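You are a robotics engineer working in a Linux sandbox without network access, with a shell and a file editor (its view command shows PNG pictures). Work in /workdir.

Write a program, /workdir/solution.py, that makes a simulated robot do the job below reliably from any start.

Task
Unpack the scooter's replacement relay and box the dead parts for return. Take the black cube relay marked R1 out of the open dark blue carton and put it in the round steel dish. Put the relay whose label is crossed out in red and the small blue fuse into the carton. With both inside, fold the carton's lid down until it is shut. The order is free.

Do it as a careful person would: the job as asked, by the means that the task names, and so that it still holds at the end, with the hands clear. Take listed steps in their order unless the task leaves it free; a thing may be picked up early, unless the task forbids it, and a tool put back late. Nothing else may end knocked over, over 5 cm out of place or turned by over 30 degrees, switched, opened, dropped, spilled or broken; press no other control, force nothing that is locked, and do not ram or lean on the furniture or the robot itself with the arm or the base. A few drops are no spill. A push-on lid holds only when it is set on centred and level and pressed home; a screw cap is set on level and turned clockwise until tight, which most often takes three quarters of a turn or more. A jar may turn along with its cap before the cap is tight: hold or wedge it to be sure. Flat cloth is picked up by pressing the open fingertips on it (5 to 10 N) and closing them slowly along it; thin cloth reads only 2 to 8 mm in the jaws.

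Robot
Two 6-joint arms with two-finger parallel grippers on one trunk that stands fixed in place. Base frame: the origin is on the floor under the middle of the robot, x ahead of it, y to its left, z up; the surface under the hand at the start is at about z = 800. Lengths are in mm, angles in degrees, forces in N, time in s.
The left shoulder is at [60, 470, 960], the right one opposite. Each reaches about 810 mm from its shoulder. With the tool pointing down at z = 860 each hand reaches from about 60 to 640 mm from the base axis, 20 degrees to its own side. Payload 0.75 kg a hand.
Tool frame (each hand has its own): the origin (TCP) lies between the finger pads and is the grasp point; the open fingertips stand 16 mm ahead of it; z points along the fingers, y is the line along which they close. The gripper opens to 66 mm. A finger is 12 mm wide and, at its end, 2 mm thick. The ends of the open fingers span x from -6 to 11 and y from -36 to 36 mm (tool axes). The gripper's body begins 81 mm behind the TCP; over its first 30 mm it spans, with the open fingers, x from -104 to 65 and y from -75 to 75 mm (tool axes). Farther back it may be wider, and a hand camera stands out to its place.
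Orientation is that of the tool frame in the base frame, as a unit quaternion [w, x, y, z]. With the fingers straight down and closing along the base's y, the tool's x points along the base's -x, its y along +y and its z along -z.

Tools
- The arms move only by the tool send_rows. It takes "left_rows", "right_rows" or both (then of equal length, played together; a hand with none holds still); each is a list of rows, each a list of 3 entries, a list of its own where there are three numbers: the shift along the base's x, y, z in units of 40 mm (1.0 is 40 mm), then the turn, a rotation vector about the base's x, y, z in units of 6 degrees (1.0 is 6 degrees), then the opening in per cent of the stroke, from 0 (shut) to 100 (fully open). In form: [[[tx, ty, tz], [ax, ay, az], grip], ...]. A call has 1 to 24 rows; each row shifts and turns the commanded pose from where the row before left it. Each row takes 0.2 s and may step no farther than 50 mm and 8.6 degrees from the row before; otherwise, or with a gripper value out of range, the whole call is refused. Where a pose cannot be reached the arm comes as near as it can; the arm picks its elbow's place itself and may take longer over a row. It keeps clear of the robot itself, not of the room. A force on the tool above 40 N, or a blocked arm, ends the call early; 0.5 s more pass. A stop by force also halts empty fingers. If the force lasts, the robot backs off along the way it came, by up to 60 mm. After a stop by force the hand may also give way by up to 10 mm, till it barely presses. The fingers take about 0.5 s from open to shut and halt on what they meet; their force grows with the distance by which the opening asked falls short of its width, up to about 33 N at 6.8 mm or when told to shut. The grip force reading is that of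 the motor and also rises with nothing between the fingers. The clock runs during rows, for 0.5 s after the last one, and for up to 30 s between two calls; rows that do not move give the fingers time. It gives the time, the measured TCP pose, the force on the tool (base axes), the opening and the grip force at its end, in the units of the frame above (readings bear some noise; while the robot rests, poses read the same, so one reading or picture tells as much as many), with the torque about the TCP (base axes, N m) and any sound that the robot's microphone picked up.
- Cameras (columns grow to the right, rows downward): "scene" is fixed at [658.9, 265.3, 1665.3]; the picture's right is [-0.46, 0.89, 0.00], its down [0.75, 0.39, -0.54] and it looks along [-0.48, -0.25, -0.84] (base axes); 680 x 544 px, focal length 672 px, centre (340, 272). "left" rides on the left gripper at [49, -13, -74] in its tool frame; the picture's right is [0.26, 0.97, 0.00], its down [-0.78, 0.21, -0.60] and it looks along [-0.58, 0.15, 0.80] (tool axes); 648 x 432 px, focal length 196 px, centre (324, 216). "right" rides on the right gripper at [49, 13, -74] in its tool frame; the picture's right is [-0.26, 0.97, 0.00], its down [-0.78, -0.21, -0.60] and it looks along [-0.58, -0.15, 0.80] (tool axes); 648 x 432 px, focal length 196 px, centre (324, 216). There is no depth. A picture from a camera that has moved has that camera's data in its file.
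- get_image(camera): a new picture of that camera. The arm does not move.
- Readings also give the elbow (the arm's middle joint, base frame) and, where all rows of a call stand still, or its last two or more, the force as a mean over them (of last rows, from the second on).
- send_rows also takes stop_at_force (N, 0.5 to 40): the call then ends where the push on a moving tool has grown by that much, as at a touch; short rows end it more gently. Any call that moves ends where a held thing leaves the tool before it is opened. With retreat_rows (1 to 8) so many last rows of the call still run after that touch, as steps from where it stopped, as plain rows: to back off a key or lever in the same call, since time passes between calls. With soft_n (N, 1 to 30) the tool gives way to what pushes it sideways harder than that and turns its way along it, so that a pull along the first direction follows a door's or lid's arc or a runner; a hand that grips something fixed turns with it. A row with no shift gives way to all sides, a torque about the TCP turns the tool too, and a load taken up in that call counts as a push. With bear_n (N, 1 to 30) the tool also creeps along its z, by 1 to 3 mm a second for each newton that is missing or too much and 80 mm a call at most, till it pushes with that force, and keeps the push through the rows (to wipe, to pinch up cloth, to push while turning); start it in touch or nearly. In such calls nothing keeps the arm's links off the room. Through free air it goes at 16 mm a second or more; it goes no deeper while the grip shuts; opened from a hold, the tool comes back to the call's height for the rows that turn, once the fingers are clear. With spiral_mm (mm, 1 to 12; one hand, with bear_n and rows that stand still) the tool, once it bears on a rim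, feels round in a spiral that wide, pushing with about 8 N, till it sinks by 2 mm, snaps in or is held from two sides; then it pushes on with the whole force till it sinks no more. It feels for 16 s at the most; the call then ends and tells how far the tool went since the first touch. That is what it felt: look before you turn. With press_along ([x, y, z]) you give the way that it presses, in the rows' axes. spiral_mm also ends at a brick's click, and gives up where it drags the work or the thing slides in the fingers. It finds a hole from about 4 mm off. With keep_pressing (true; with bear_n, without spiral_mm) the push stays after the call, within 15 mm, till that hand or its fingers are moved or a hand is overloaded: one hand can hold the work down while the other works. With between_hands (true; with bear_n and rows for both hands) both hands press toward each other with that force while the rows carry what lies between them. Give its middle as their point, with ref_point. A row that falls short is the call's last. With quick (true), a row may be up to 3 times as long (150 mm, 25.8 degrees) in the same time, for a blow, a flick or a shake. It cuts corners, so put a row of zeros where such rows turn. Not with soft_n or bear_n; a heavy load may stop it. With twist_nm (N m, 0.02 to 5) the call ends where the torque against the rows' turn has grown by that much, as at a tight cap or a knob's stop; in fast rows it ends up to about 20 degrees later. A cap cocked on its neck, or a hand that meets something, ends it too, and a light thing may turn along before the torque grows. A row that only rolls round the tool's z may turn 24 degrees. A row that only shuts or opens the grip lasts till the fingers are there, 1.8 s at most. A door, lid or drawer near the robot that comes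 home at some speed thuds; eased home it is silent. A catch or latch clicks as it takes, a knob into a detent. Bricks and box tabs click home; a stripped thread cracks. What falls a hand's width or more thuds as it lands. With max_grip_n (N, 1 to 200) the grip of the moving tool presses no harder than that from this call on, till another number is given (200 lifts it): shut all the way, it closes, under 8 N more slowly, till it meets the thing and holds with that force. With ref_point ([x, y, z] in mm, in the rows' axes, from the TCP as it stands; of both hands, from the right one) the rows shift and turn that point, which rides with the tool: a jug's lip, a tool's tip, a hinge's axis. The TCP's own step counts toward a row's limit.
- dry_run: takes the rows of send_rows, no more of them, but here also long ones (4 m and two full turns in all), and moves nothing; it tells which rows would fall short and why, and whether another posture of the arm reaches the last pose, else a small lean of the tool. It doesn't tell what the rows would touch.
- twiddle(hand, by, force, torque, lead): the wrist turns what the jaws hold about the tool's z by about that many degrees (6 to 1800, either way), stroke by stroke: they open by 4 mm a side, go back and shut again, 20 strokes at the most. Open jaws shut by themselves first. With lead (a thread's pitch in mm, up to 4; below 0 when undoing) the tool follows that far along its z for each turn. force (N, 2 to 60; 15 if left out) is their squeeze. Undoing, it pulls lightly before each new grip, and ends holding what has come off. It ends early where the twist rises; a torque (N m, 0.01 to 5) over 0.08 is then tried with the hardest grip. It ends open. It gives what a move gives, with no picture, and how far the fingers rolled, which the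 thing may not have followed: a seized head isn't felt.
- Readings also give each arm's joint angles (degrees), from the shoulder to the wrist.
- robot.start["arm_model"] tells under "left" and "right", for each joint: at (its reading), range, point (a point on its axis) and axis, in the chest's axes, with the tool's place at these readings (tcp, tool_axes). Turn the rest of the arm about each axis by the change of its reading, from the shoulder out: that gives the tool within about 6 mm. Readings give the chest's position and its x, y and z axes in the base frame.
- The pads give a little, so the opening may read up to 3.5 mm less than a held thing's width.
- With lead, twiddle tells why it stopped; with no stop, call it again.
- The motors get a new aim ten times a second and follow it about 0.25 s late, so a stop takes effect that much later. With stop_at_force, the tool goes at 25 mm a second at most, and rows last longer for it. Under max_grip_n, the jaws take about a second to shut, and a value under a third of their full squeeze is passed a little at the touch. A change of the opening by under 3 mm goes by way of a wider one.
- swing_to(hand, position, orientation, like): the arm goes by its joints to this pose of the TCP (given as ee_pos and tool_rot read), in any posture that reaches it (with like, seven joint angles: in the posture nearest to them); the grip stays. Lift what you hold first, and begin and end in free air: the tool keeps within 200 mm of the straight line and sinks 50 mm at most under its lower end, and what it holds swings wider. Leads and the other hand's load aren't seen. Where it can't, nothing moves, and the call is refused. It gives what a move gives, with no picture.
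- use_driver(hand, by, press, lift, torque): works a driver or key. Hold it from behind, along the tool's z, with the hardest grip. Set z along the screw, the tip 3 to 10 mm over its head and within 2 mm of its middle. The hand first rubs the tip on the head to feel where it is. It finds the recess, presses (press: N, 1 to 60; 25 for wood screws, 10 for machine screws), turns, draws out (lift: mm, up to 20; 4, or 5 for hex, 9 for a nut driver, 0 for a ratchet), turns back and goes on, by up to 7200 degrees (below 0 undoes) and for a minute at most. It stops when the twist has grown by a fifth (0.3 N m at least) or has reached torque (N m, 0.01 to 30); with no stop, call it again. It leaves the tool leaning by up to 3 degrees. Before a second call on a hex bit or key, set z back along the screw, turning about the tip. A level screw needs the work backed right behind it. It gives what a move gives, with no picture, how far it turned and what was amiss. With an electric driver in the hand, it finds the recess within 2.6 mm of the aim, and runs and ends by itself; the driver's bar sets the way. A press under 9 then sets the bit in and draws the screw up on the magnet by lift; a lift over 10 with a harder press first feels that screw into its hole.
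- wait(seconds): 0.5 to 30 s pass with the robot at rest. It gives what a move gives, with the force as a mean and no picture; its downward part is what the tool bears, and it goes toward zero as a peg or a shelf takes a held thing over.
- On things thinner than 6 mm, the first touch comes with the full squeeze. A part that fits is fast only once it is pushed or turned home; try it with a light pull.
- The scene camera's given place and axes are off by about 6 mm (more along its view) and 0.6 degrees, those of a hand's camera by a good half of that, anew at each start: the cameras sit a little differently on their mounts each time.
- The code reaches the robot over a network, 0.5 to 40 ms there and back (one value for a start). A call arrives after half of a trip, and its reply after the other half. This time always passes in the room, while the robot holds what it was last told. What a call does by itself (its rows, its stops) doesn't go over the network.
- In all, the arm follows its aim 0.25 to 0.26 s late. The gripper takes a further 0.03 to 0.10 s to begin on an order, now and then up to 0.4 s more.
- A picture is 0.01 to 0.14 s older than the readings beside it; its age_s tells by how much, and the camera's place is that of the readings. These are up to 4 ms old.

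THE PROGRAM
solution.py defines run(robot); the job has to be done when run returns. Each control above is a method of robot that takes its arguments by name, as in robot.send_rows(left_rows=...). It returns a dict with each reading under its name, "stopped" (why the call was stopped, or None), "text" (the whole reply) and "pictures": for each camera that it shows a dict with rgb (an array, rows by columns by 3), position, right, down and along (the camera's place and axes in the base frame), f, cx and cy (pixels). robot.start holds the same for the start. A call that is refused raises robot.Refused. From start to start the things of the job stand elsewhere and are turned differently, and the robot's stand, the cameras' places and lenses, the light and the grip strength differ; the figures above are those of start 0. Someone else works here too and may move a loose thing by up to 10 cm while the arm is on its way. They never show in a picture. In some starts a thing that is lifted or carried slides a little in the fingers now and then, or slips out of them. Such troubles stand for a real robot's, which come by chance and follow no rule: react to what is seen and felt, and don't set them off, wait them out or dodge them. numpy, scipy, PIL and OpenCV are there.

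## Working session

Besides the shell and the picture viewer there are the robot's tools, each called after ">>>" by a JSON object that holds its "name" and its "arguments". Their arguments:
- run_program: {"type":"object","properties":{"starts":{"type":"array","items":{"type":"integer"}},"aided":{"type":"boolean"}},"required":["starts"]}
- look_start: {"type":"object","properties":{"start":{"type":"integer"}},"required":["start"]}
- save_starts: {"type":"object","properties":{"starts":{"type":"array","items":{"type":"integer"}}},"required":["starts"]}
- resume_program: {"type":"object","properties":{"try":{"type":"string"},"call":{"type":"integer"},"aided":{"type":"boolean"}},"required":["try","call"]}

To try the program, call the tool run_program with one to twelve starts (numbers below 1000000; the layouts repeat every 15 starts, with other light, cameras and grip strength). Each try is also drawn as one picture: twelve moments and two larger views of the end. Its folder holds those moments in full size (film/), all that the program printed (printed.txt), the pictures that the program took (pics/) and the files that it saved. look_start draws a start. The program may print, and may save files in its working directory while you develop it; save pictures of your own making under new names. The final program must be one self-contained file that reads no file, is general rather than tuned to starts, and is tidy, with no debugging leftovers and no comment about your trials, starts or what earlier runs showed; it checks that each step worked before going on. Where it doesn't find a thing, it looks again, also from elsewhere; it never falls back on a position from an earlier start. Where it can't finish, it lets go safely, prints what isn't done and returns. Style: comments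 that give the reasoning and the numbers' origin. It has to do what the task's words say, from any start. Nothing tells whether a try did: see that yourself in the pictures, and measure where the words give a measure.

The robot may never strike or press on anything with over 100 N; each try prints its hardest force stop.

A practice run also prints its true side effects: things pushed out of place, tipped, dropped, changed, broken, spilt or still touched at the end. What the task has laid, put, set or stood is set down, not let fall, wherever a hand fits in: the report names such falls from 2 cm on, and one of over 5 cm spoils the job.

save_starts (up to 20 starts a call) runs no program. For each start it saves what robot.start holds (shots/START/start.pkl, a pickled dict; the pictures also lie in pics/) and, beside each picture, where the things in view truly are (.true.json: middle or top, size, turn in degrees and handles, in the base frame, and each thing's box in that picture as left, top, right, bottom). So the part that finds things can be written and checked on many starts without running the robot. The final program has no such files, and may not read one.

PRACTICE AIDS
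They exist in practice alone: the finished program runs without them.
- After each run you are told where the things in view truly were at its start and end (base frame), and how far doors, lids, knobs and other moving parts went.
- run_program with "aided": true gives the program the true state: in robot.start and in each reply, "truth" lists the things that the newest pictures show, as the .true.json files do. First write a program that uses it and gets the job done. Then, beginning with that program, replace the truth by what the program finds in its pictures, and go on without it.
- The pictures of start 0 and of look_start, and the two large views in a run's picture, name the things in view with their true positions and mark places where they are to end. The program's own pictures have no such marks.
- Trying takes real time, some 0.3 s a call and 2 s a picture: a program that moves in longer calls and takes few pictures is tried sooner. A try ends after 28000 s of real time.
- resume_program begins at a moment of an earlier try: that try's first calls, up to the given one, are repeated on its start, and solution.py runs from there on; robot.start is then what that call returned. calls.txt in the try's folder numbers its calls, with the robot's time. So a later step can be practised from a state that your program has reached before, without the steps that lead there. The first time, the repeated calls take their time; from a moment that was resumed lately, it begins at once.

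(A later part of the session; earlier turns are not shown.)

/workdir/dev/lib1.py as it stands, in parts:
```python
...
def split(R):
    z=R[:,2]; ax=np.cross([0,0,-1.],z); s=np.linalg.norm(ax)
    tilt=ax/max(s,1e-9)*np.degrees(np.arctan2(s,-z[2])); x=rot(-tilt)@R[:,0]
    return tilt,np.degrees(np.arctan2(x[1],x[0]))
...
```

View /workdir/runs/009_start2/film.png

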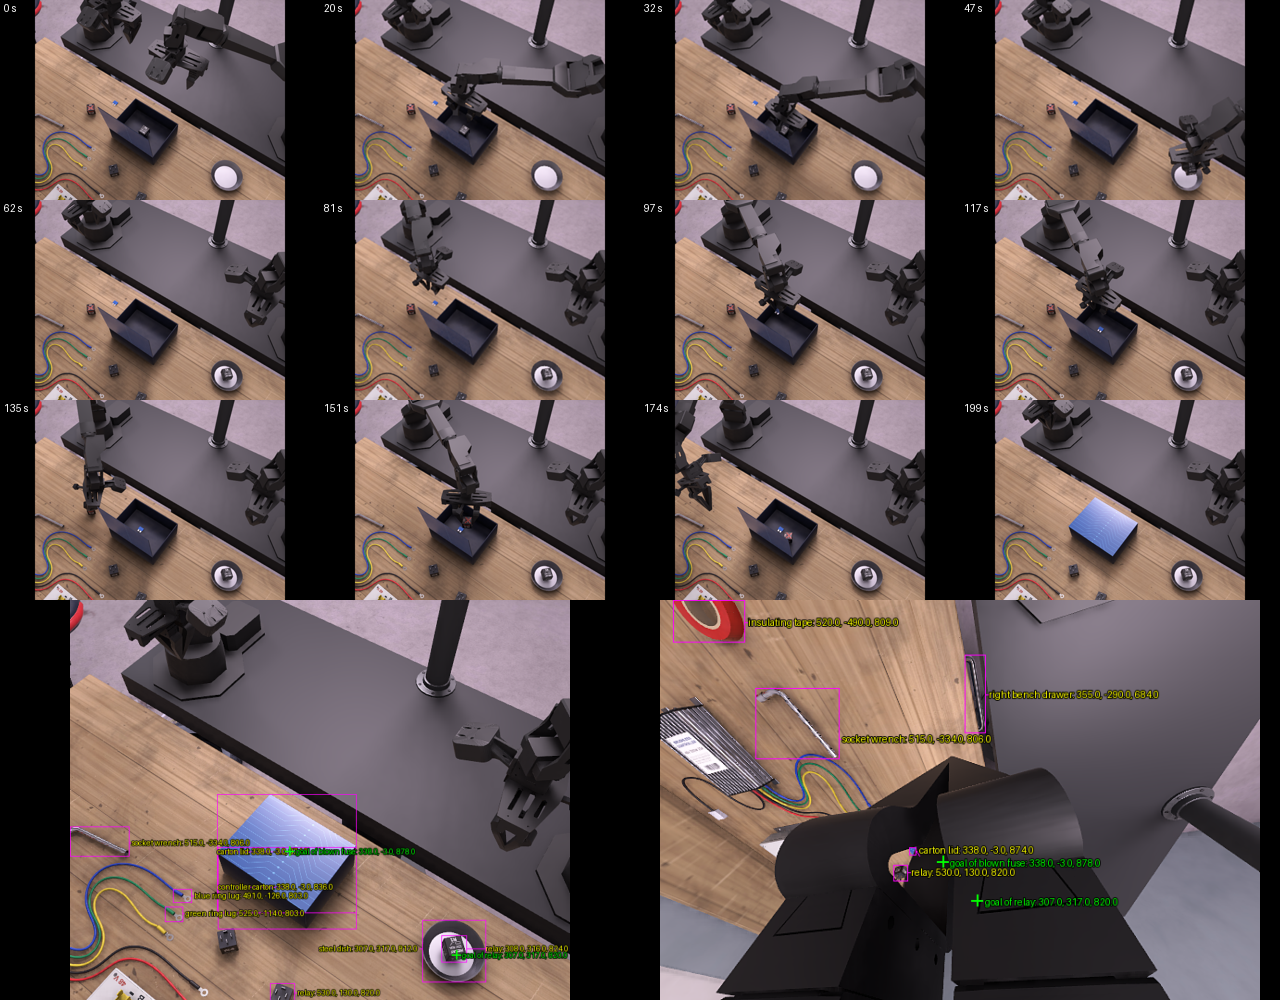

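```bash
cd /workdir && sed -e 's/stow\///; s/activate\///' runs/009_start2/log.txt | cut -c1-230 | head -128
```

```text
1 t3 l park/travel/move n12 d[-56.8 222.2 -58.6] p[ 219.8  309.  1074.8] h90 F[7.2, -7.7, 7.4] w66.0 g0.0 r391 
2 t6 r park/travel/move n12 d[ -37.6 -177.5  -88.1] p[ 220.2 -310.2 1072.2] h-90 F[6.3, 7.6, 6.8] w66.0 g0.0 r389 
3 PIC left calibrate/picture
      truth relay[340.   0. 824.]-90.0/0 steel d[307. 317. 812.]-2.0/0 crossed[ 379. -224.  820.]-45.0/0 blown f[ 297. -180.  802.]-90.0/87 control[340.   0. 836.]-90.0/0 carton [422.   0. 949.]95.0/
4 PIC scene calibrate/scene
      truth relay[340.   0. 824.]-90.0/0 steel d[307. 317. 812.]-2.0/0 crossed[ 379. -224.  820.]-45.0/0 blown f[ 297. -180.  802.]-90.0/87 control[340.   0. 836.]-90.0/0 carton [422.   0. 949.]95.0/
5 t10 l calibrate/travel/move n12 d[ 101.7 -110.8  -74.2] p[323.9 207.6 998.9] h0 F[-10.2, 11.8, -4.0] w66.0 g0.1 r455 
6 PIC left calibrate/picture
      truth relay[340.   0. 824.]-90.0/0 steel d[307. 317. 812.]-2.0/0 crossed[ 379. -224.  820.]-45.0/0 blown f[ 297. -180.  802.]-90.0/87 control[340.   0. 836.]-90.0/0 carton [422.   0. 949.]95.0/
7 t12 l calibrate/travel/move n7 d[ -23.2 -135.4    1.1] p[301.6  71.2 997.7] h45 F[-9.0, 16.7, -5.6] w66.0 g0.0 r514 
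8 PIC left calibrate/picture
      truth relay[340.   0. 824.]-90.0/0 steel d[307. 317. 812.]-2.0/0 crossed[ 379. -224.  820.]-45.0/0 blown f[ 297. -180.  802.]-90.0/87 control[340.   0. 836.]-90.0/0 carton [422.   0. 949.]95.0/
9 t14 l calibrate/travel/move n7 d[ 14.7 -43.7 -47.7] p[314.9  26.1 950.9] h1 F[-9.9, 19.8, -3.3] w66.0 g0.1 r536 
10 PIC left calibrate/picture
      truth relay[340.   0. 824.]-90.0/0 steel d[307. 317. 812.]-2.0/0 crossed[ 379. -224.  820.]-45.0/0 blown f[ 297. -180.  802.]-90.0/87 control[340.   0. 836.]-90.0/0 carton [422.   0. 949.]95.0/
      seen relay R[344.6   3.5 804. ]270 upright 0.78 crossed[ 386.  -218.6  800. ]315 upright 0.84 blue fu[ 300.9 -175.3  800. ]-180 flat 0.76 dish [309.5 320.5 800. ] carton [345.3   5.1   0.7  95.7] (49, 2)
      seen relay R[345.9   5.1 804. ]270 upright 0.91 crossed[ 387.  -220.4  800. ]315 upright 0.85 blue fu[ 301.1 -177.2  800. ]172 flat 0.86 dish [309.5 319.  800. ] carton [345.3   5.1   0.7  95.7] (65, 0)
      calib left [ 0.7  0.4 -0.5 -3.9 -0.3  3.5  0.3  0.2 -0.2 -1.1  1.5 -7.1] [ 0.3 -0.2 -0.1  1.5  2.5 -0.1] [345.3   5.1   0.7  95.7]
11 t20 l pick/travel/move n2 d[ 23.1 -21.8 -11.6] p[340.7   4.1 938.6] h-0 F[-13.5, 22.0, -5.4] w46.1 g0.0 r564 
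12 PIC left pick/see/look/picture
      truth relay[340.   0. 824.]-90.0/0 steel d[307. 317. 812.]-2.0/0 crossed[ 379. -224.  820.]-45.0/0 blown f[ 297. -180.  802.]-90.0/87 control[340.   0. 836.]-90.0/0 carton [422.   0. 949.]95.0/
13 PIC scene pick/see/look/track_carton/scene
      truth relay[340.   0. 824.]-90.0/0 steel d[307. 317. 812.]-2.0/0 crossed[ 379. -224.  820.]-45.0/0 blown f[ 297. -180.  802.]-90.0/87 control[340.   0. 836.]-90.0/0 carton [422.   0. 949.]95.0/
      seen relay R[345.    5.6 804. ]270 upright 0.92 blue fu[ 300.  -176.9  800. ]173 flat 0.88 dish [309.5 319.  800. ] carton [345.3   5.1   0.7  95.7] (59, 0)
14 t22 l pick/move n1 d[0.6 1.5 1.4] p[341.8   3.8 938.1] h0 F[-4.7, 7.4, 0.8] w46.1 g0.0 r564 
15 t23 l pick/lower n1 d[ -0.3   1.1 -12. ] p[341.9   5.  926.7] h0 F[3.4, -9.4, 5.1] w46.1 g0.0 r560 
16 t24 l pick/lower n1 d[ -0.4   0.3 -12. ] p[341.4   5.5 916.2] h-0 F[3.2, -8.5, 6.4] w46.1 g0.1 r556 
17 t24 l pick/lower n1 d[ -0.1   0.1 -12. ] p[341.7   5.1 908.2] h-0 F[2.0, -4.4, 4.9] w46.1 g0.1 r553 
18 t25 l pick/lower n1 d[  0.   0. -12.] p[342.9   5.5 896.7] h-0 F[3.7, -4.5, 6.7] w46.1 g0.1 r551 
19 t26 l pick/lower n1 d[ -1.   0. -12.] p[342.2   6.2 885.6] h-0 F[3.7, -3.6, 6.5] w46.1 g0.1 r547 
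20 t26 l pick/lower n1 d[ -0.5  -0.4 -12. ] p[341.9   5.3 872.1] h-0 F[3.0, -4.0, 6.2] w46.1 g0.0 r546 
21 PIC left pick/see/look/picture
      truth relay[340.   0. 824.]-90.0/0 steel d[307. 317. 812.]-2.0/0 crossed[ 379. -224.  820.]-45.0/0 blown f[ 297. -180.  802.]-90.0/87 control[340.   0. 836.]-90.0/0 carton [422.   0. 949.]95.0/
22 PIC scene pick/see/look/track_carton/scene
      truth relay[340.   0. 824.]-90.0/0 steel d[307. 317. 812.]-2.0/0 crossed[ 379. -224.  820.]-45.0/0 blown f[ 297. -180.  802.]-90.0/87 control[340.   0. 836.]-90.0/0 carton [422.   0. 949.]95.0/
      seen relay R[345.    4.8 804. ]270 upright 0.82 dish [309.5 319.  800. ] carton [345.3   5.1   0.7  95.7] (19, 0)
23 t28 l pick/move n1 d[-0.7 -0.5  0. ] p[341.    5.2 871.6] h0 F[-0.2, 1.6, 3.6] w46.1 g0.1 r546 
24 t29 l pick/lower n1 d[  0.2  -0.2 -10. ] p[340.9   4.9 862.9] h0 F[2.6, -4.8, 6.1] w46.1 g0.2 r544 
25 t30 l pick/lower n1 d[ 0.2 -0.1 -8.3] p[339.9   3.7 854. ] h0 F[3.0, -4.6, 5.7] w46.1 g0.0 r543 
26 t31 l pick/lower n1 d[ 0.8  0.6 -5.2] p[340.7   4.7 849.1] h-0 F[3.0, -5.4, 5.7] w46.1 g0.1 r541 
27 t31 l pick/lower n1 d[ 0.3  0.  -3.5] p[340.9   4.8 845.4] h-0 F[3.3, -5.2, 6.2] w46.1 g0.2 r541 
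28 t32 l pick/lower n1 d[ 0.   0.  -2.5] p[340.7   5.3 842.8] h-0 F[3.4, -4.4, 5.5] w46.1 g0.0 r540 
29 t33 l pick/lower n1 d[ 0.   0.  -2.5] p[340.7   5.2 841. ] h-0 F[3.5, -5.7, 6.0] w46.1 g0.1 r540 
30 t34 l pick/lower n1 d[ 0.   0.  -2.5] p[340.6   5.4 836.8] h-0 F[-1.2, 0.8, 4.3] w46.1 g0.0 r540 
31 t34 l pick/jaws/shift n1 d[0. 0. 0.] p[340.9   4.9 836.3] h-0 F[0.3, -2.8, 6.3] w28.1 g21.9 r540 
32 t35 l pick/jaws/shift n1 d[0. 0. 0.] p[340.9   4.9 836.3] h-0 F[1.4, -1.6, 5.7] w28.1 g22.2 r540 
33 t37 l pick/rise n6 d[  0.    0.  108.7] p[340.7   8.1 917. ] h1 F[-2.2, 2.2, -9.7] w28.1 g22.2 r564 
34 t38 l pick/rise n2 d[ 0.  0. 28.] p[341.6   7.  946.1] h1 F[-1.4, 3.1, -9.5] w28.1 g21.6 r574 
35 t41 l put/travel/move n11 d[-35.2 308.9  -6.1] p[307.7 317.2 965.8] h43 F[11.4, -8.9, 2.3] w28.1 g22.3 r344 
36 t42 l put/travel/move n1 d[ -1.3  -1.4 -25.8] p[306.1 316.2 948.1] h45 F[2.2, -1.6, 7.6] w28.1 g22.5 r337 
37 PIC left put/look/picture
      truth relay[306. 315. 936.]-45.0/2 steel d[307. 317. 812.]-2.0/0 crossed[ 379. -224.  820.]-45.0/0 blown f[ 297. -180.  802.]-90.0/87 control[340.   0. 836.]-90.0/0 carton [422.   0. 949.]95.0/
38 PIC scene put/look/track_carton/scene
      truth relay[305. 315. 935.]-45.0/2 steel d[307. 317. 812.]-2.0/0 crossed[ 379. -224.  820.]-45.0/0 blown f[ 297. -180.  802.]-90.0/87 control[340.   0. 836.]-90.0/0 carton [422.   0. 949.]95.0/
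      seen  dish [312.5 322.  800. ] carton [345.3   5.1   0.7  95.7] (11, 4)
39 t43 l put/move n1 d[ 3.3  2.6 -8.1] p[307.3 320.  936. ] h46 F[-8.2, 5.1, -1.4] w28.1 g21.9 r337 
40 t44 l put/lower n1 d[  1.3  -0.7 -10. ] p[310.7 317.4 929.8] h45 F[2.1, -2.2, 7.9] w28.1 g21.8 r335 
41 t45 l put/lower n1 d[  0.   0. -10.] p[310.5 317.4 919.4] h45 F[2.5, -0.2, 6.7] w28.1 g21.6 r329 
42 t46 l put/lower n1 d[ -0.7   0.9 -10. ] p[310.2 317.3 909.4] h45 F[1.9, -2.5, 7.1] w28.1 g21.6 r324 
43 t46 l put/lower n1 d[ -0.5   0.9 -10. ] p[309.2 318.1 899.4] h45 F[2.1, -2.5, 8.5] w28.1 g22.0 r320 
44 t47 l put/lower n1 d[  0.1   0.4 -10. ] p[309.6 317.7 889.1] h44 F[2.5, -2.2, 7.5] w28.1 g21.8 r317 
45 t48 l put/lower n1 d[ -0.1   0.7 -10. ] p[309.8 319.3 879.1] h45 F[2.3, -2.6, 6.6] w28.1 g21.8 r310 
46 t48 l put/lower n1 d[ -0.3  -0.2 -10. ] p[309.4 319.  868.8] h45 F[0.5, -2.4, 6.5] w28.1 g21.7 r306 
47 t49 l put/lower n1 d[-0.  -0.1 -9.4] p[309.9 318.7 859. ] h45 F[3.2, -0.9, 7.2] w28.1 g22.1 r305 
48 t50 l put/lower n1 d[-0.3  0.1 -6. ] p[309.1 318.8 852.8] h45 F[3.3, -0.9, 6.7] w28.1 g22.4 r302 
49 t50 l put/lower n1 d[ 0.2  0.  -3.8] p[308.9 318.1 849. ] h45 F[1.8, -1.8, 6.9] w28.1 g21.9 r300 
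50 t51 l put/lower n1 d[ 0.   0.  -2.5] p[308.8 317.9 846.3] h45 F[2.3, -2.4, 7.4] w28.1 g21.4 r300 
51 t52 l put/lower n1 d[ 0.   0.  -2.5] p[308.5 318.1 843.6] h45 F[2.0, -2.3, 6.7] w28.1 g22.3 r299 
52 t53 l put/lower n1 d[ 0.   0.  -2.5] p[308.6 317.9 842.3] h45 F[2.1, -1.2, 6.9] w28.1 g21.6 r298 
53 t54 l put/lower n1 d[ 0.   0.  -2.5] p[308.5 317.8 838.7] h45 F[1.6, -1.1, 6.3] w28.1 g22.0 r297 
54 t54 l put/lower n1 d[ 0.   0.  -2.5] p[308.5 317.8 838.5] h45 F[-0.7, 0.3, 12.0] w28.1 g21.8 r297 
55 t55 l put/lower n1 d[ 0.   0.  -2.5] p[308.8 317.6 838.3] h45 F[-0.9, 0.8, 20.1] w28.1 g22.1 r297 
56 t56 l put/lower/shift n1 d[0.  0.  5.6] p[308.9 317.7 838.4] h45 F[0.4, -2.0, 5.8] w28.1 g21.8 r297 
57 t57 l put/jaws/shift n1 d[0. 0. 0.] p[308.7 317.8 838.3] h45 F[2.7, -2.0, 2.4] w46.1 g0.1 r297 
58 t58 l put/rise n6 d[  0.    0.  106.7] p[306.6 324.  934.8] h46 F[0.1, -0.1, -10.8] w46.1 g0.0 r337 
59 t59 l put/rise n1 d[ 0.   0.  10.2] p[307.2 324.  945.3] h46 F[0.2, 0.8, -10.5] w46.1 g0.0 r343 
60 PIC left put/look/picture
      truth relay[308. 316. 824.]-46.0/0 steel d[307. 317. 812.]-2.0/0 crossed[ 379. -224.  820.]-45.0/0 blown f[ 297. -180.  802.]-90.0/87 control[340.   0. 836.]-90.0/0 carton [422.   0. 949.]95.0/
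61 PIC scene put/look/track_carton/scene
      truth relay[308. 316. 824.]-46.0/0 steel d[307. 317. 812.]-2.0/0 crossed[ 379. -224.  820.]-45.0/0 blown f[ 297. -180.  802.]-90.0/87 control[340.   0. 836.]-90.0/0 carton [422.   0. 949.]95.0/
      seen relay R[311.4 320.1 803. ]314 upright 0.91 dish [309.5 322.  800. ] carton [345.3   5.1   0.7  95.7] (2, 0)
The relay R1 is in its place.
62 t62 l park/travel/move n7 d[-87.2 -14.  124.7] p[ 225.5  307.8 1071.4] h91 F[1.5, -0.5, -9.2] w46.1 g0.0 r382 
63 PIC right calibrate/picture
      truth relay[308. 316. 824.]-46.0/0 steel d[307. 317. 812.]-2.0/0 crossed[ 379. -224.  820.]-45.0/0 blown f[ 297. -180.  802.]-90.0/87 control[340.   0. 836.]-90.0/0 carton [422.   0. 949.]95.0/
64 PIC scene calibrate/scene
      truth relay[308. 316. 824.]-46.0/0 steel d[307. 317. 812.]-2.0/0 crossed[ 379. -224.  820.]-45.0/0 blown f[ 297. -180.  802.]-90.0/87 control[340.   0. 836.]-90.0/0 carton [422.   0. 949.]95.0/
65 t66 r calibrate/travel/move n12 d[110.4 105.8 -74.5] p[ 325.7 -202.9 1000.9] h-0 F[-9.2, -9.4, -3.2] w66.0 g0.0 r444 
66 PIC right calibrate/picture
      truth relay[308. 316. 824.]-46.0/0 steel d[307. 317. 812.]-2.0/0 crossed[ 379. -224.  820.]-45.0/0 blown f[ 297. -180.  802.]-90.0/87 control[340.   0. 836.]-90.0/0 carton [422.   0. 949.]95.0/
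67 t68 r calibrate/travel/move n6 d[-25.9 134.4  -0.9] p[300.  -68.6 999.1] h-44 F[-8.5, -16.4, -5.7] w66.0 g0.1 r526 
68 PIC right calibrate/picture
      truth relay[308. 316. 824.]-46.0/0 steel d[307. 317. 812.]-2.0/0 crossed[ 379. -224.  820.]-45.0/0 blown f[ 297. -180.  802.]-90.0/87 control[340.   0. 836.]-90.0/0 carton [422.   0. 949.]95.0/
69 t70 r calibrate/travel/move n8 d[ 14.7  45.1 -49.1] p[312.5 -22.9 949.6] h-1 F[-8.1, -16.2, -2.5] w66.0 g0.0 r527 
70 PIC right calibrate/picture
      truth relay[308. 316. 824.]-46.0/0 steel d[307. 317. 812.]-2.0/0 crossed[ 379. -224.  820.]-45.0/0 blown f[ 297. -180.  802.]-90.0/87 control[340.   0. 836.]-90.0/0 carton [422.   0. 949.]95.0/
      seen relay R[303.9 317.9 803. ]314 upright 0.85 crossed[ 377.9 -221.4  800. ]315 upright 0.85 blue fu[ 292.4 -177.7  800. ]180 flat 0.78 dish [305. 319. 800.] carton [338.    3.    0.2  95.5] (50, 2)
      seen relay R[305.4 321.1 803. ]317 upright 0.78 blue fu[ 292.9 -179.9  800. ]177 flat 0.90 dish [305.  317.5 800. ] carton [338.    3.    0.2  95.5] (64, 0)
      calib right [ 0.5 -0.5  0.2  0.6 -1.5  0.9  0.   0.1 -0.1 -3.4  1.3 -1.1] [ 0.1  0.  -0.4  0.4  2.5  0.9] [338.    3.    0.2  95.5]
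71 t76 r pick/travel/move n6 d[ -23.5 -155.9   -9.7] p[ 292.7 -177.2  933.6] h-3 F[9.2, 12.6, 0.3] w35.0 g0.0 r414 
72 PIC right pick/see/look/picture
      truth relay[308. 316. 824.]-46.0/0 steel d[307. 317. 812.]-2.0/0 crossed[ 379. -224.  820.]-45.0/0 blown f[ 297. -180.  802.]-90.0/87 control[340.   0. 836.]-90.0/0 carton [422.   0. 949.]95.0/
73 PIC scene pick/see/look/track_carton/scene
      truth relay[308. 316. 824.]-46.0/0 steel d[307. 317. 812.]-2.0/0 crossed[ 379. -224.  820.]-45.0/0 blown f[ 297. -180.  802.]-90.0/87 control[340.   0. 836.]-90.0/0 carton [422.   0. 949.]95.0/
      seen blue fu[ 293.9 -177.3  800. ]180 flat 0.86 dish [305.  317.5 800. ] carton [338.    3.    0.2  95.5] (8, 0)
74 t78 r pick/move n1 d[-1.8 -0.1  6.4] p[ 290.8 -178.4  938.7] h-0 F[5.8, 7.7, -3.7] w35.0 g0.0 r413 
75 t78 r pick/lower n1 d[  0.1   0.7 -12. ] p[ 291.8 -177.5  934.5] h-0 F[6.0, 7.2, 3.0] w35.0 g0.0 r409 
76 t79 r pick/lower n1 d[  0.   0. -12.] p[ 292.2 -177.4  928.3] h-0 F[1.0, 1.7, 6.0] w35.0 g0.0 r404 
77 t80 r pick/lower n1 d[  0.   0. -12.] p[ 292.1 -177.5  916.6] h-0 F[1.2, 1.1, 5.8] w35.0 g0.0 r398 
78 t80 r pick/lower n1 d[ -0.7   0.1 -12. ] p[ 291.8 -177.6  904.3] h-0 F[0.5, -0.6, 5.2] w35.0 g0.1 r398 
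79 t81 r pick/lower n1 d[ -0.5   0.2 -12. ] p[ 292.1 -177.4  892.9] h-0 F[1.5, 0.7, 6.1] w35.0 g0.1 r395 
80 t82 r pick/lower n1 d[ -0.7   0.1 -12. ] p[ 291.2 -176.9  880.9] h-0 F[1.5, 0.8, 6.0] w35.0 g0.0 r391 
81 t83 r pick/lower n1 d[ -0.2  -0.2 -12. ] p[ 291.1 -177.2  868.5] h-0 F[1.9, 1.3, 6.0] w35.0 g0.1 r388 
82 t83 r pick/lower n1 d[ -0.1  -0.  -12. ] p[ 290.7 -177.6  857. ] h-0 F[1.7, 1.5, 6.1] w35.0 g0.0 r385 
83 t84 r pick/lower n1 d[ 0.1  0.2 -8.5] p[ 291.5 -176.8  848. ] h-0 F[2.8, 2.1, 5.6] w35.0 g0.0 r384 
84 PIC right pick/see/look/picture
      truth relay[308. 316. 824.]-46.0/0 steel d[307. 317. 812.]-2.0/0 crossed[ 379. -224.  820.]-45.0/0 blown f[ 297. -180.  802.]-90.0/87 control[340.   0. 836.]-90.0/0 carton [422.   0. 949.]95.0/
85 PIC scene pick/see/look/track_carton/scene
      truth relay[308. 316. 824.]-46.0/0 steel d[307. 317. 812.]-2.0/0 crossed[ 379. -224.  820.]-45.0/0 blown f[ 297. -180.  802.]-90.0/87 control[340.   0. 836.]-90.0/0 carton [422.   0. 949.]95.0/
      seen blue fu[ 294.5 -176.4  800. ]-179 flat 0.92 dish [305.  317.5 800. ] carton [338.    3.    0.2  95.5] (0, 0)
86 t85 r pick/move n1 d[-0.   0.4  0. ] p[ 290.  -176.5  846.9] h1 F[-1.1, -0.2, 5.1] w35.0 g0.0 r383 
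87 t86 r pick/lower n1 d[  0.9   0.  -10. ] p[ 290.6 -176.   837.4] h1 F[-0.4, 0.6, 4.8] w35.0 g0.0 r382 
88 t87 r pick/lower n1 d[ 0.5 -0.2 -7.3] p[ 291.2 -175.6  830.4] h1 F[1.2, 1.6, 5.6] w35.0 g0.1 r381 
89 t88 r pick/lower n1 d[ 0.2 -0.5 -4.9] p[ 292.2 -177.3  825.2] h1 F[2.4, 1.2, 5.6] w35.0 g0.0 r380 
90 t88 r pick/lower n1 d[-0.4  0.5 -3. ] p[ 290.8 -177.   821.4] h1 F[0.0, -2.0, 5.5] w35.0 g0.1 r379 
91 t89 r pick/lower n1 d[ 0.   0.  -2.5] p[ 291.  -176.6  819.1] h1 F[-0.7, -1.1, 6.0] w35.0 g0.2 r379 
92 t90 r pick/lower n1 d[ 0.   0.  -2.5] p[ 291.7 -176.1  817.7] h1 F[3.0, 1.5, 8.4] w34.9 g0.2 r379 
93 t90 r pick/lower n1 d[ 0.   0.  -2.5] p[ 291.9 -176.1  817.7] h1 F[2.1, 1.7, 18.0] w34.9 g0.1 r379 
```

```bash
cd /workdir && cat > dev/lg.py <<'E'
import sys,re
# compact log: lg.py run [from [to]] [-l keeps lower steps]
a=[x for x in sys.argv[1:] if x[0]!='-'];lo=int(a[1]) if len(a)>1 else 0;hi=int(a[2]) if len(a)>2 else 9999
prev={};n=0;L=open(f'/workdir/runs/{a[0]}/log.txt').read().split('\n')
for i,l in enumerate(L):
    m=re.match(r'(\d+) ',l)
    if m:n=int(m.group(1))
    if l.strip().startswith('truth'):
        it=re.findall(r'([a-z][a-z ]*)(\[[^\]]*\]\S*)',l[12:]);ch=[(k,v) for k,v in it if prev.get(k.strip())!=v];prev.update({k.strip():v for k,v in it})
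        if not ch: continue
        l='   T '+' '.join(k+v for k,v in ch)
    if not lo<=n<=hi: continue
    if '-l' not in sys.argv and '/lower n1' in l and i+1<len(L) and '/lower n1' in L[i+1] and "['" not in l: continue
    if '-q' in sys.argv and m and "['" not in l and 'jaws' not in l and 'PIC' not in l: continue
    l=re.sub(r'stow/|activate/|/picture|/move|/shift','',l);l=re.sub(r'\s+',' ',l).replace('[ ','[').replace('. ',' ').replace('.]',']')
    print(l[:260])
E
python dev/lg.py 009_start2 93
```

```text
93 t90 r pick/lower n1 d[0 0 -2.5] p[291.9 -176.1 817.7] h1 F[2.1, 1.7, 18.0] w34.9 g0.1 r379 
94 t91 r pick/lower n1 d[0 0 4.6] p[291.8 -176.2 817.7] h1 F[1.2, 0.2, 7.4] w34.9 g0.1 r379 
95 t92 r pick/jaws n1 d[0 0 0] p[291.4 -176.3 817.8] h1 F[-3.9, -6.0, 3.3] w18.4 g21.5 r379 
96 t93 r pick/jaws n1 d[0 0 0] p[291.4 -176.3 817.8] h1 F[-3.5, -4.9, 3.1] w18.4 g22.3 r379 
97 t95 r pick/rise n7 d[0 0 127.2] p[288.9 -178.7 930.3] h1 F[0.3, 0.1, -8.6] w18.4 g21.8 r416 
98 t96 r pick/rise n1 d[0 0 14.7] p[289 -178.8 945 ] h1 F[1.4, 0.7, -8.3] w18.4 g22.0 r422 
99 t97 r put/travel n6 d[36.5 157.7 -5 ] p[324.8 -21.4 951.2] h0 F[-10.3, -17.4, -4.4] w18.4 g22.2 r550 
100 PIC right put/look
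 T blown f[333 -24 936]-90.0/88
101 PIC scene put/look/track_carton/scene
 T blown f[333 -23 936]-90.0/88
 seen dish [305 317.5 800 ] carton [338 3 0.2 95.5] (49, 0)
102 t99 r put n1 d[0.6 0.3 -11.2] p[325.1 -19.9 940.4] h0 F[-11.2, -19.9, -4.4] w18.4 g22.2 r552 
120 t112 r put/lower n1 d[0 0 -2.5] p[325.9 -20.1 822.5] h0 F[-0.9, -3.5, 9.7] w18.4 g22.1 r526 
121 t113 r put/lower n1 d[0 0 4.4] p[325.9 -20.1 822.5] h0 F[4.2, 6.9, 6.6] w18.4 g22.2 r526 
122 t114 r put/jaws n1 d[0 0 0] p[326.1 -20.1 822.5] h0 F[3.1, 5.8, 1.7] w35.4 g0.0 r526 
123 t116 r put/rise n6 d[0 0 122.5] p[323.9 -22.8 919.9] h-0 F[0.4, 0.8, -7.7] w35.4 g0.0 r552 
124 t117 r put/rise n2 d[0 0 25.1] p[324.6 -21.5 945.4] h0 F[-0.7, 1.1, -7.4] w35.4 g0.1 r561 
125 PIC right put/look
 T blown f[333 -24 806]-90.0/87 control[340 -1 836]-90.0/0 carton [422 -1 949]95.0/
126 PIC scene put/look/track_carton/scene
 seen blue fu[327.6 -21.6 804 ]-180 flat 0.99 dish [303.5 317.5 800 ] carton [338 3 0.2 95.5] (46, 0)
The blue fuse is in its place.
127 t123 r pick/travel n8 d[-36 -195.6 0 ] p[290.4 -214.2 960.8] h-44 F[7.2, 12.6, 1.1] w46.4 g0.0 r398 
128 t124 r pick/travel n1 d[-1.7 -3 -15.4] p[288.8 -219.1 952.8] h-45 F[3.0, 6.4, 4.4] w46.4 g0.0 r391 
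129 t125 r pick/travel n3 d[85.5 1.3 -12.8] p[369.6 -220.5 939.6] h-46 F[-8.9, -8.3, -0.8] w46.4 g0.1 r431 
130 PIC right pick/see/look
131 PIC scene pick/see/look/track_carton/scene
 seen crossed[380.7 -219.9 800 ]315 upright 0.92 dish [308 317.5 800 ] carton [338 3 0.2 95.5] (54, 0)
132 t130 r pick n1 d[7.5 4.2 0.4] p[379.2 -215.4 940.6] h-45 F[-10.4, -8.4, -2.4] w46.4 g0.1 r440 
139 t135 r pick/lower n1 d[-0.4 -0.2 -6.2] p[376.9 -216.2 866.5] h-45 F[1.6, 1.8, 5.3] w46.4 g0.0 r416 
140 PIC right pick/see/look
141 PIC scene pick/see/look/track_carton/scene
 seen crossed[381 -219.2 800 ]315 upright 0.94 dish [308 317.5 800 ] carton [338 3 0.2 95.5] (0, 3)
142 t136 r pick n1 d[0.5 0.6 0 ] p[377 -216.1 865.2] h-45 F[-0.7, -0.1, 5.4] w46.4 g0.1 r415 
148 t141 r pick/lower n1 d[0 0 -2.5] p[376.5 -215.8 834.5] h-45 F[-0.9, -0.2, 5.2] w46.4 g0.0 r411 
149 t142 r pick/jaws n1 d[0 0 0] p[376.4 -215.9 834.3] h-45 F[-0.8, -1.3, 4.0] w29.9 g21.7 r411 
150 t143 r pick/jaws n1 d[0 0 0] p[376.5 -215.9 834.3] h-45 F[-1.0, -1.1, 4.9] w29.9 g22.1 r411 
151 t144 r pick/rise n6 d[0 0 110.7] p[375.3 -218.7 927 ] h-45 F[0.8, 0.4, -9.2] w29.9 g22.3 r439 
152 t145 r pick/rise n1 d[0 0 18] p[375.6 -218.1 945.3] h-45 F[0.7, -0.1, -9.0] w29.9 g21.8 r447 
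153 t148 r put/travel n12 d[-87 0.9 0 ] p[290.1 -216.9 956 ] h29 F[9.4, 10.1, 0.1] w29.9 g21.2 r347 
154 t151 r put/travel n9 d[53 241.1 -16 ] p[338.9 23 942.4] h30 F[-9.1, -17.6, -2.8] w29.9 g21.7 r547 
155 PIC right put/look
 T crossed[346 23 924]31.0/1
156 PIC scene put/look/track_carton/scene
 T crossed[346 24 924]31.0/1
 seen dish [305 319 800] carton [338 3 0.2 95.5] (47, 0)
157 t152 r put n1 d[4.2 1.1 -2.4] p[343 25.3 940.4] h30 F[-9.6, -20.4, -3.8] w29.9 g22.4 r555 
173 t164 r put/lower n1 d[0 0 -2.5] p[343.9 25.6 841.8] h30 F[3.9, 10.1, 13.2] w29.9 g21.7 r532 
174 t164 r put/lower n1 d[0 0 4.7] p[343.8 25.6 842 ] h30 F[-2.4, -3.4, 3.6] w29.9 g22.1 r532 
175 t166 r put/jaws n1 d[0 0 0] p[343.9 25.5 842.1] h30 F[0.7, 1.1, 0.7] w46.1 g0.1 r532 
176 t167 r put/rise n5 d[0 0 102.9] p[341.2 22.9 918.3] h30 F[0.9, 1.3, -7.2] w46.1 g0.1 r554 
177 t168 r put/rise n2 d[0 0 26.7] p[342 24.2 944.7] h31 F[0.4, 0.8, -7.4] w46.1 g0.2 r563 
178 PIC right put/look
 T crossed[350 25 824]30.0/0
179 PIC scene put/look/track_carton/scene
 seen crossed[347.6 28.7 804 ]30 upright 0.93 blue fu[327 -21.1 804 ]164 flat 0.90 dish [303.5 319 800 ] carton [338 3 0.2 95.5] (52, 1)
The crossed-out relay is in its place.
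180 t171 r shut_lid/travel n9 d[-53.4 -241.4 64.4] p[298.4 -216.4 1031.4] h-4 F[8.7, 8.2, 1.3] w0.0 g17.3 r341 
181 t172 r shut_lid/travel n1 d[-9.8 -0.8 -22.3] p[288.2 -221 1010 ] h-3 F[9.8, 5.0, 3.0] w0.0 g17.7 r321 
182 t174 r shut_lid/travel n7 d[188.1 45 -1 ] p[471 -172.9 1012.2] h-2 F[-12.9, -6.4, -3.9] w0.0 g17.4 r475 
183 PIC scene shut_lid/scene
184 t174 r shut_lid n1 d[5.3 -3.1 -3.1] p[477 -176.3 1008.7] h-2 F[-14.6, -5.1, -4.1] w0.0 g17.1 r480 
185 t176 r shut_lid n6 d[-1 115.3 0.4] p[475.3 -63.5 1008.8] h-2 F[-16.5, -12.6, -4.3] w0.0 g17.1 r531 
186 t178 r shut_lid n7 d[-55.2 2.4 4.6] p[423.2 -59.6 998.3] h-2 F[15.8, 11.9, 1.0] w0.0 g18.2 r497 
187 t180 r shut_lid n5 d[-33.6 -1.7 14.3] p[389.8 -59.5 1015.7] h-3 F[14.2, 11.0, 2.8] w0.0 g17.0 r477 
188 t181 r shut_lid n4 d[-29.5 -1.8 -11.2] p[360.3 -62.5 1006.3] h-2 F[12.5, 11.7, 1.2] w0.0 g17.3 r452 
189 t182 r shut_lid n4 d[-26.6 1.2 -16.8] p[333.4 -62.2 989.9] h-2 F[13.0, 11.7, -0.3] w0.0 g17.7 r429 
190 t184 r shut_lid n4 d[-21.8 0.7 -21.5] p[311.1 -61.9 969 ] h-2 F[10.5, 11.9, -1.4] w0.0 g17.2 r408 
191 t185 r shut_lid n4 d[-15.9 0.4 -26.2] p[294.8 -62.4 948.3] h-2 F[8.0, 7.9, 0.5] w0.0 g17.4 r389 
192 t186 r shut_lid n5 d[-9.2 0.9 -34.4] p[286.5 -61.8 923.8] h-3 F[0.6, 0.8, 5.8] w0.0 g17.7 r372 
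200 t192 r shut_lid/lower n1 d[0 0 -2.5] p[283.9 -60.3 891.3] h-2 F[0.8, -1.9, 11.3] w0.0 g17.7 r366 
201 t193 r shut_lid/lower n1 d[0 0 5.8] p[284 -60.3 891.1] h-3 F[-1.5, -0.8, 2.4] w0.0 g17.3 r367 
202 t194 r shut_lid/park/travel/rise n3 d[0 0 53.9] p[279.2 -63.8 925.4] h-2 F[0.0, 0.1, -9.7] w0.0 g17.1 r380 
203 t195 r shut_lid/park/travel/rise n1 d[0 0 19.6] p[279 -63.1 945.7] h-2 F[0.2, 0.9, -8.4] w0.0 g17.6 r388 
204 t198 r shut_lid/park/travel n16 d[-59 -246.9 124.3] p[222.9 -303.8 1077.8] h-89 F[1.8, 1.7, -7.8] w0.0 g17.5 r393 
205 PIC right shut_lid
 T crossed[347 23 824]30.0/0 blown f[331 -26 806]-90.0/87 control[338 -3 836]-90.0/0 carton [338 -3 874]-0.0/
206 PIC scene shut_lid/track_carton/scene
The lid is shut.
calls 206 pics 37 cpu 30
```

>>> {"name": "run_program", "arguments": {"starts": [0,5,8,11,16,18], "aided": true}}

```text
start 0: the program ran to its end; ended at 374 s after 304 calls; force stops 0; side effects: none; picture: runs/010_start0/film.png
truly, at the start (base frame, mm): relay middle [340.0, 50.0, 824.0], turned -90.0 degrees; steel dish middle [387.0, 262.0, 812.0], turned -74.0 degrees; crossed-out relay middle [336.0, -81.0, 820.0], turned 23.0 degrees; controller carton top [340.0, 50.0, 804.0], turned -90.0 degrees; blown fuse middle [297.0, -130.0, 802.0], turned -90.0 degrees; controller carton middle [340.0, 50.0, 836.0], turned -90.0 degrees; carton lid middle [422.0, 50.0, 949.0], turned to 95.0 degrees (shut 0.0, open 170.0); blue ring lug middle [491.0, -76.0, 803.0], turned -85.0 degrees; green ring lug middle [525.0, -64.0, 803.0], turned -89.0 degrees; relay middle [510.0, 50.0, 820.0], turned -40.0 degrees; relay middle [530.0, 180.0, 820.0], turned -76.0 degrees; yellow ring lug middle [559.0, -52.0, 803.0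], turned -93.0 degrees; blue phase wire middle [573.0, -179.0, 804.0]; socket wrench middle [515.0, -284.0, 806.0], turned -81.0 degrees
truly, at the end (base frame, mm): relay middle [391.0, 260.0, 824.0], turned -91.0 degrees; steel dish middle [387.0, 262.0, 812.0], turned -74.0 degrees; crossed-out relay middle [336.0, -81.0, 820.0], turned 23.0 degrees; controller carton top [339.0, 44.0, 804.0], turned -90.0 degrees; blown fuse middle [332.0, 23.0, 806.0], turned -89.0 degrees; controller carton middle [339.0, 44.0, 836.0], turned -90.0 degrees; carton lid middle [420.0, 45.0, 949.0], turned to 95.3 degrees (shut 0.0, open 170.0); socket wrench middle [515.0, -284.0, 806.0], turned -81.0 degrees; lead battery middle [540.0, 390.0, 851.0], turned 2.0 degrees; insulating tape middle [520.0, -440.0, 809.0], turned -90.0 degrees; right bench drawer middle [355.0, -240.0, 684.0], slid to 0.0 (shut 0.0, open 320.0); relay middle [530.0, 180.0, 820.0], turned -76.0 degrees; left bench drawer middle [355.0, 440.0, 684.0], slid to 0.0 (shut 0.0, open 320.0); blue ring lug middle [491.0, -76.0, 803.0], turned -85.0 degrees
truly, parts that move: carton lid turns from 0 (shut) to 170 (open) degrees: 95 at the start, 95 to 95.3 on the way, 95.3 at the end; left bench drawer slides from 0 (shut) to 320 (open) mm: 0 at the start, 0 to 0 on the way, 0 at the end; right bench drawer slides from 0 (shut) to 320 (open) mm: 0 at the start, 0 to 0 on the way, 0 at the end; tester power switch turns from -16 (shut) to 16 (open) degrees: -16 at the start, -16 to -16 on the way, -16 at the end; relay test button slides from 0 (shut) to 4 (open) mm: -0 at the start, -0 to -0 on the way, -0 at the end
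Setback: the relay R1 is not where it was.
The relay R1 is in its place.
The blue fuse is in its place.
Setback: the carton is not where it was.
Setback: the carton is not where it was.
Setback: the carton is not where it was.
Setback: the carton is not where it was.
Setback: the carton is not where it was.
Setback: the carton is not where it was.
Setback: the carton is not where it was.
Setback: the carton is not where it was.
Setback: the carton is not where it was.
Setback: the carton is not where it was.
Setback: the carton is not where it was.
calls 304 pics 101 cpu 91

start 5: the program ran to its end; ended at 209 s after 215 calls; force stops 0; side effects: none; picture: runs/010_start5/film.png
truly, at the start (base frame, mm): relay middle [390.0, 0.0, 824.0], turned -90.0 degrees; steel dish middle [367.0, 301.0, 812.0], turned 82.0 degrees; crossed-out relay middle [446.0, -219.0, 820.0], turned 90.0 degrees; controller carton top [390.0, 0.0, 804.0], turned -90.0 degrees; blown fuse middle [347.0, -180.0, 802.0], turned -90.0 degrees; controller carton middle [390.0, 0.0, 836.0], turned -90.0 degrees; carton lid middle [472.0, 0.0, 949.0], turned to 95.0 degrees (shut 0.0, open 170.0); blue ring lug middle [541.0, -126.0, 803.0], turned -85.0 degrees; relay middle [560.0, 0.0, 820.0], turned -40.0 degrees; relay middle [580.0, 130.0, 820.0], turned -76.0 degrees; green ring lug middle [575.0, -114.0, 803.0], turned -89.0 degrees
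truly, at the end (base frame, mm): relay middle [370.0, 301.0, 824.0], turned -90.0 degrees; steel dish middle [368.0, 300.0, 812.0], turned 82.0 degrees; controller carton top [388.0, -8.0, 804.0], turned -89.0 degrees; controller carton middle [388.0, -8.0, 836.0], turned -89.0 degrees; carton lid middle [388.0, -8.0, 874.0], turned to -0.0 degrees (shut 0.0, open 170.0); socket wrench middle [565.0, -334.0, 806.0], turned -81.0 degrees; right bench drawer middle [405.0, -290.0, 684.0], slid to 0.0 (shut 0.0, open 320.0); lead battery middle [590.0, 340.0, 851.0], turned 2.0 degrees
truly, parts that move: carton lid turns from 0 (shut) to 170 (open) degrees: 95 at the start, -0 to 95 on the way, -0 at the end; left bench drawer slides from 0 (shut) to 320 (open) mm: 0 at the start, 0 to 0 on the way, 0 at the end; right bench drawer slides from 0 (shut) to 320 (open) mm: 0 at the start, 0 to 0 on the way, 0 at the end; tester power switch turns from -16 (shut) to 16 (open) degrees: -16 at the start, -16 to -16 on the way, -16 at the end; relay test button slides from 0 (shut) to 4 (open) mm: -0 at the start, -0 to -0 on the way, -0 at the end
The relay R1 is in its place.
The blue fuse is in its place.
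The crossed-out relay is in its place.
The lid is shut.
calls 215 pics 36 cpu 28

start 8: the program ran to its end; ended at 136 s after 141 calls; force stops 0; side effects: fuse is still touched; picture: runs/010_start8/film.png
truly, at the start (base frame, mm): relay middle [390.0, 50.0, 824.0], turned -90.0 degrees; steel dish middle [357.0, 339.0, 812.0], turned 21.0 degrees; crossed-out relay middle [446.0, -279.0, 820.0], turned -101.0 degrees; controller carton top [390.0, 50.0, 804.0], turned -90.0 degrees; blown fuse middle [347.0, -130.0, 802.0], turned -90.0 degrees; controller carton middle [390.0, 50.0, 836.0], turned -90.0 degrees; carton lid middle [472.0, 50.0, 949.0], turned to 95.0 degrees (shut 0.0, open 170.0); blue ring lug middle [541.0, -76.0, 803.0], turned -85.0 degrees; relay middle [560.0, 50.0, 820.0], turned -40.0 degrees; relay middle [580.0, 180.0, 820.0], turned -76.0 degrees
truly, at the end (base frame, mm): relay middle [357.0, 339.0, 824.0], turned -45.0 degrees; steel dish middle [358.0, 339.0, 812.0], turned 21.0 degrees; crossed-out relay middle [446.0, -279.0, 820.0], turned -101.0 degrees; controller carton top [390.0, 50.0, 804.0], turned -90.0 degrees; blown fuse middle [211.0, -322.0, 1056.0], turned -180.0 degrees; controller carton middle [390.0, 50.0, 836.0], turned -90.0 degrees; carton lid middle [472.0, 50.0, 949.0], turned to 95.0 degrees (shut 0.0, open 170.0); socket wrench middle [565.0, -284.0, 806.0], turned -81.0 degrees; right bench drawer middle [405.0, -240.0, 684.0], slid to 0.0 (shut 0.0, open 320.0); lead battery middle [590.0, 390.0, 851.0], turned 2.0 degrees
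truly, parts that move: carton lid turns from 0 (shut) to 170 (open) degrees: 95 at the start, 95 to 95 on the way, 95 at the end; left bench drawer slides from 0 (shut) to 320 (open) mm: 0 at the start, 0 to 0 on the way, 0 at the end; right bench drawer slides from 0 (shut) to 320 (open) mm: 0 at the start, 0 to 0 on the way, 0 at the end; tester power switch turns from -16 (shut) to 16 (open) degrees: -16 at the start, -16 to -16 on the way, -16 at the end; relay test button slides from 0 (shut) to 4 (open) mm: -0 at the start, -0 to -0 on the way, -0 at the end
The relay R1 is in its place.
Setback: the carton is not where it was.
Setback: the carton is not where it was.
Setback: the carton is not where it was.
Setback: the carton is not where it was.
Setback: the carton is not where it was.
Setback: the carton is not where it was.
Setback: the carton is not where it was.
Setback: the carton is not where it was.
Setback: the carton is not where it was.
Setback: the carton is not where it was.
Setback: the carton is not where it was.
Setback: the carton is not where it was.
calls 141 pics 46 cpu 33

start 11: the program ran to its end; ended at 263 s after 258 calls; force stops 0; side effects: none; picture: runs/010_start11/film.png
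truly, at the start (base frame, mm): relay middle [390.0, 50.0, 824.0], turned -90.0 degrees; steel dish middle [388.0, 290.0, 812.0], turned -88.0 degrees; crossed-out relay middle [430.0, -209.0, 820.0], turned -51.0 degrees; controller carton top [390.0, 50.0, 804.0], turned -90.0 degrees; blown fuse middle [347.0, -130.0, 802.0], turned -90.0 degrees; controller carton middle [390.0, 50.0, 836.0], turned -90.0 degrees; carton lid middle [472.0, 50.0, 949.0], turned to 95.0 degrees (shut 0.0, open 170.0); blue ring lug middle [541.0, -76.0, 803.0], turned -85.0 degrees; relay middle [560.0, 50.0, 820.0], turned -40.0 degrees; green ring lug middle [575.0, -64.0, 803.0], turned -89.0 degrees
truly, at the end (base frame, mm): relay middle [389.0, 289.0, 824.0], turned -89.0 degrees; steel dish middle [389.0, 289.0, 812.0], turned -88.0 degrees; controller carton middle [387.0, 45.0, 836.0], turned -90.0 degrees; carton lid middle [387.0, 45.0, 874.0], turned to -0.0 degrees (shut 0.0, open 170.0); socket wrench middle [565.0, -284.0, 806.0], turned -81.0 degrees; right bench drawer middle [405.0, -240.0, 684.0], slid to 0.0 (shut 0.0, open 320.0); lead battery middle [590.0, 390.0, 851.0], turned 2.0 degrees
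truly, parts that move: carton lid turns from 0 (shut) to 170 (open) degrees: 95 at the start, -0 to 95 on the way, -0 at the end; right bench drawer slides from 0 (shut) to 320 (open) mm: 0 at the start, 0 to 0 on the way, 0 at the end; left bench drawer slides from 0 (shut) to 320 (open) mm: 0 at the start, 0 to 0 on the way, 0 at the end; tester power switch turns from -16 (shut) to 16 (open) degrees: -16 at the start, -16 to -16 on the way, -16 at the end; relay test button slides from 0 (shut) to 4 (open) mm: -0 at the start, -0 to -0 on the way, -0 at the end
The relay R1 is in its place.
The blue fuse is in its place.
Setback: the crossed-out relay is not where it was.
The crossed-out relay is in its place.
The lid is shut.
calls 258 pics 41 cpu 38

start 16: the program ran to its end; ended at 486 s after 327 calls; force stops 0; side effects: none; picture: runs/010_start16/film.png
truly, at the start (base frame, mm): relay middle [340.0, 0.0, 824.0], turned -90.0 degrees; steel dish middle [339.0, 273.0, 812.0], turned 136.0 degrees; crossed-out relay middle [296.0, -262.0, 820.0], turned 140.0 degrees; controller carton top [340.0, 0.0, 804.0], turned -90.0 degrees; blown fuse middle [297.0, -180.0, 802.0], turned -90.0 degrees; controller carton middle [340.0, 0.0, 836.0], turned -90.0 degrees; carton lid middle [422.0, 0.0, 949.0], turned to 95.0 degrees (shut 0.0, open 170.0); blue ring lug middle [491.0, -126.0, 803.0], turned -85.0 degrees; relay middle [530.0, 130.0, 820.0], turned -76.0 degrees; relay middle [510.0, 0.0, 820.0], turned -40.0 degrees; green ring lug middle [525.0, -114.0, 803.0], turned -89.0 degrees; yellow ring lug middle [559.0, -102.0, 803.0], turned -93.0 degrees
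truly, at the end (base frame, mm): relay middle [341.0, 273.0, 824.0], turned -90.0 degrees; steel dish middle [339.0, 273.0, 812.0], turned 136.0 degrees; crossed-out relay middle [296.0, -262.0, 820.0], turned 140.0 degrees; controller carton top [340.0, -8.0, 804.0], turned -90.0 degrees; blown fuse middle [335.0, -17.0, 806.0], turned -76.0 degrees; controller carton middle [340.0, -8.0, 836.0], turned -90.0 degrees; carton lid middle [422.0, -8.0, 949.0], turned to 95.0 degrees (shut 0.0, open 170.0); socket wrench middle [515.0, -334.0, 806.0], turned -81.0 degrees; lead battery middle [540.0, 340.0, 851.0], turned 2.0 degrees; right bench drawer middle [355.0, -290.0, 684.0], slid to 0.0 (shut 0.0, open 320.0); blue ring lug middle [491.0, -126.0, 803.0], turned -85.0 degrees; left bench drawer middle [355.0, 390.0, 684.0], slid to 0.0 (shut 0.0, open 320.0); insulating tape middle [520.0, -490.0, 809.0], turned -90.0 degrees; relay middle [530.0, 130.0, 820.0], turned -76.0 degrees; green ring lug middle [525.0, -114.0, 803.0], turned -89.0 degrees; blue phase wire middle [573.0, -229.0, 804.0]
truly, parts that move: carton lid turns from 0 (shut) to 170 (open) degrees: 95 at the start, 95 to 95 on the way, 95 at the end; left bench drawer slides from 0 (shut) to 320 (open) mm: 0 at the start, 0 to 0 on the way, 0 at the end; right bench drawer slides from 0 (shut) to 320 (open) mm: 0 at the start, 0 to 0 on the way, 0 at the end; tester power switch turns from -16 (shut) to 16 (open) degrees: -16 at the start, -16 to -16 on the way, -16 at the end
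The relay R1 is in its place.
The blue fuse is in its place.
Setback: the carton is not where it was.
Setback: the carton is not where it was.
Setback: the carton is not where it was.
Setback: the carton is not where it was.
Setback: the carton is not where it was.
Setback: the carton is not where it was.
Setback: the carton is not where it was.
Setback: the carton is not where it was.
Setback: the carton is not where it was.
Setback: the carton is not where it was.
Setback: the carton is not where it was.
Setback: the carton is not where it was.
calls 327 pics 85 cpu 242

start 18: the program ran to its end; ended at 244 s after 240 calls; force stops 0; side effects: none; picture: runs/010_start18/film.png
truly, at the start (base frame, mm): relay middle [340.0, 0.0, 824.0], turned -90.0 degrees; steel dish middle [275.0, 257.0, 812.0], turned -133.0 degrees; crossed-out relay middle [385.0, -231.0, 820.0], turned 105.0 degrees; controller carton top [340.0, 0.0, 804.0], turned -90.0 degrees; blown fuse middle [297.0, -180.0, 802.0], turned -90.0 degrees; controller carton middle [340.0, 0.0, 836.0], turned -90.0 degrees; carton lid middle [422.0, 0.0, 949.0], turned to 95.0 degrees (shut 0.0, open 170.0); blue ring lug middle [491.0, -126.0, 803.0], turned -85.0 degrees; relay middle [510.0, 0.0, 820.0], turned -40.0 degrees; relay middle [530.0, 130.0, 820.0], turned -76.0 degrees; green ring lug middle [525.0, -114.0, 803.0], turned -89.0 degrees; yellow ring lug middle [559.0, -102.0, 803.0], turned -93.0 degrees
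truly, at the end (base frame, mm): relay middle [277.0, 257.0, 824.0], turned -90.0 degrees; steel dish middle [276.0, 256.0, 812.0], turned -133.0 degrees; controller carton top [337.0, 3.0, 804.0], turned -90.0 degrees; blown fuse middle [330.0, -14.0, 806.0], turned -88.0 degrees; controller carton middle [337.0, 3.0, 836.0], turned -90.0 degrees; carton lid middle [337.0, 3.0, 874.0], turned to -0.0 degrees (shut 0.0, open 170.0); socket wrench middle [515.0, -334.0, 806.0], turned -81.0 degrees; lead battery middle [540.0, 340.0, 851.0], turned 2.0 degrees; right bench drawer middle [355.0, -290.0, 684.0], slid to 0.0 (shut 0.0, open 320.0); blue ring lug middle [491.0, -126.0, 803.0], turned -85.0 degrees; insulating tape middle [520.0, -490.0, 809.0], turned -90.0 degrees; relay middle [530.0, 130.0, 820.0], turned -76.0 degrees; green ring lug middle [525.0, -114.0, 803.0], turned -89.0 degrees; blue phase wire middle [573.0, -229.0, 804.0]
truly, parts that move: carton lid turns from 0 (shut) to 170 (open) degrees: 95 at the start, -0 to 95.1 on the way, -0 at the end; left bench drawer slides from 0 (shut) to 320 (open) mm: 0 at the start, 0 to 0 on the way, 0 at the end; right bench drawer slides from 0 (shut) to 320 (open) mm: 0 at the start, 0 to 0 on the way, 0 at the end; tester power switch turns from -16 (shut) to 16 (open) degrees: -16 at the start, -16 to -16 on the way, -16 at the end; relay test button slides from 0 (shut) to 4 (open) mm: -0 at the start, -0 to -0 on the way, -0 at the end
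The relay R1 is in its place.
Setback: the carton is not where it was.
The blue fuse is in its place.
Setback: the carton is not where it was.
The crossed-out relay is in its place.
The lid is shut.
calls 240 pics 50 cpu 44
```

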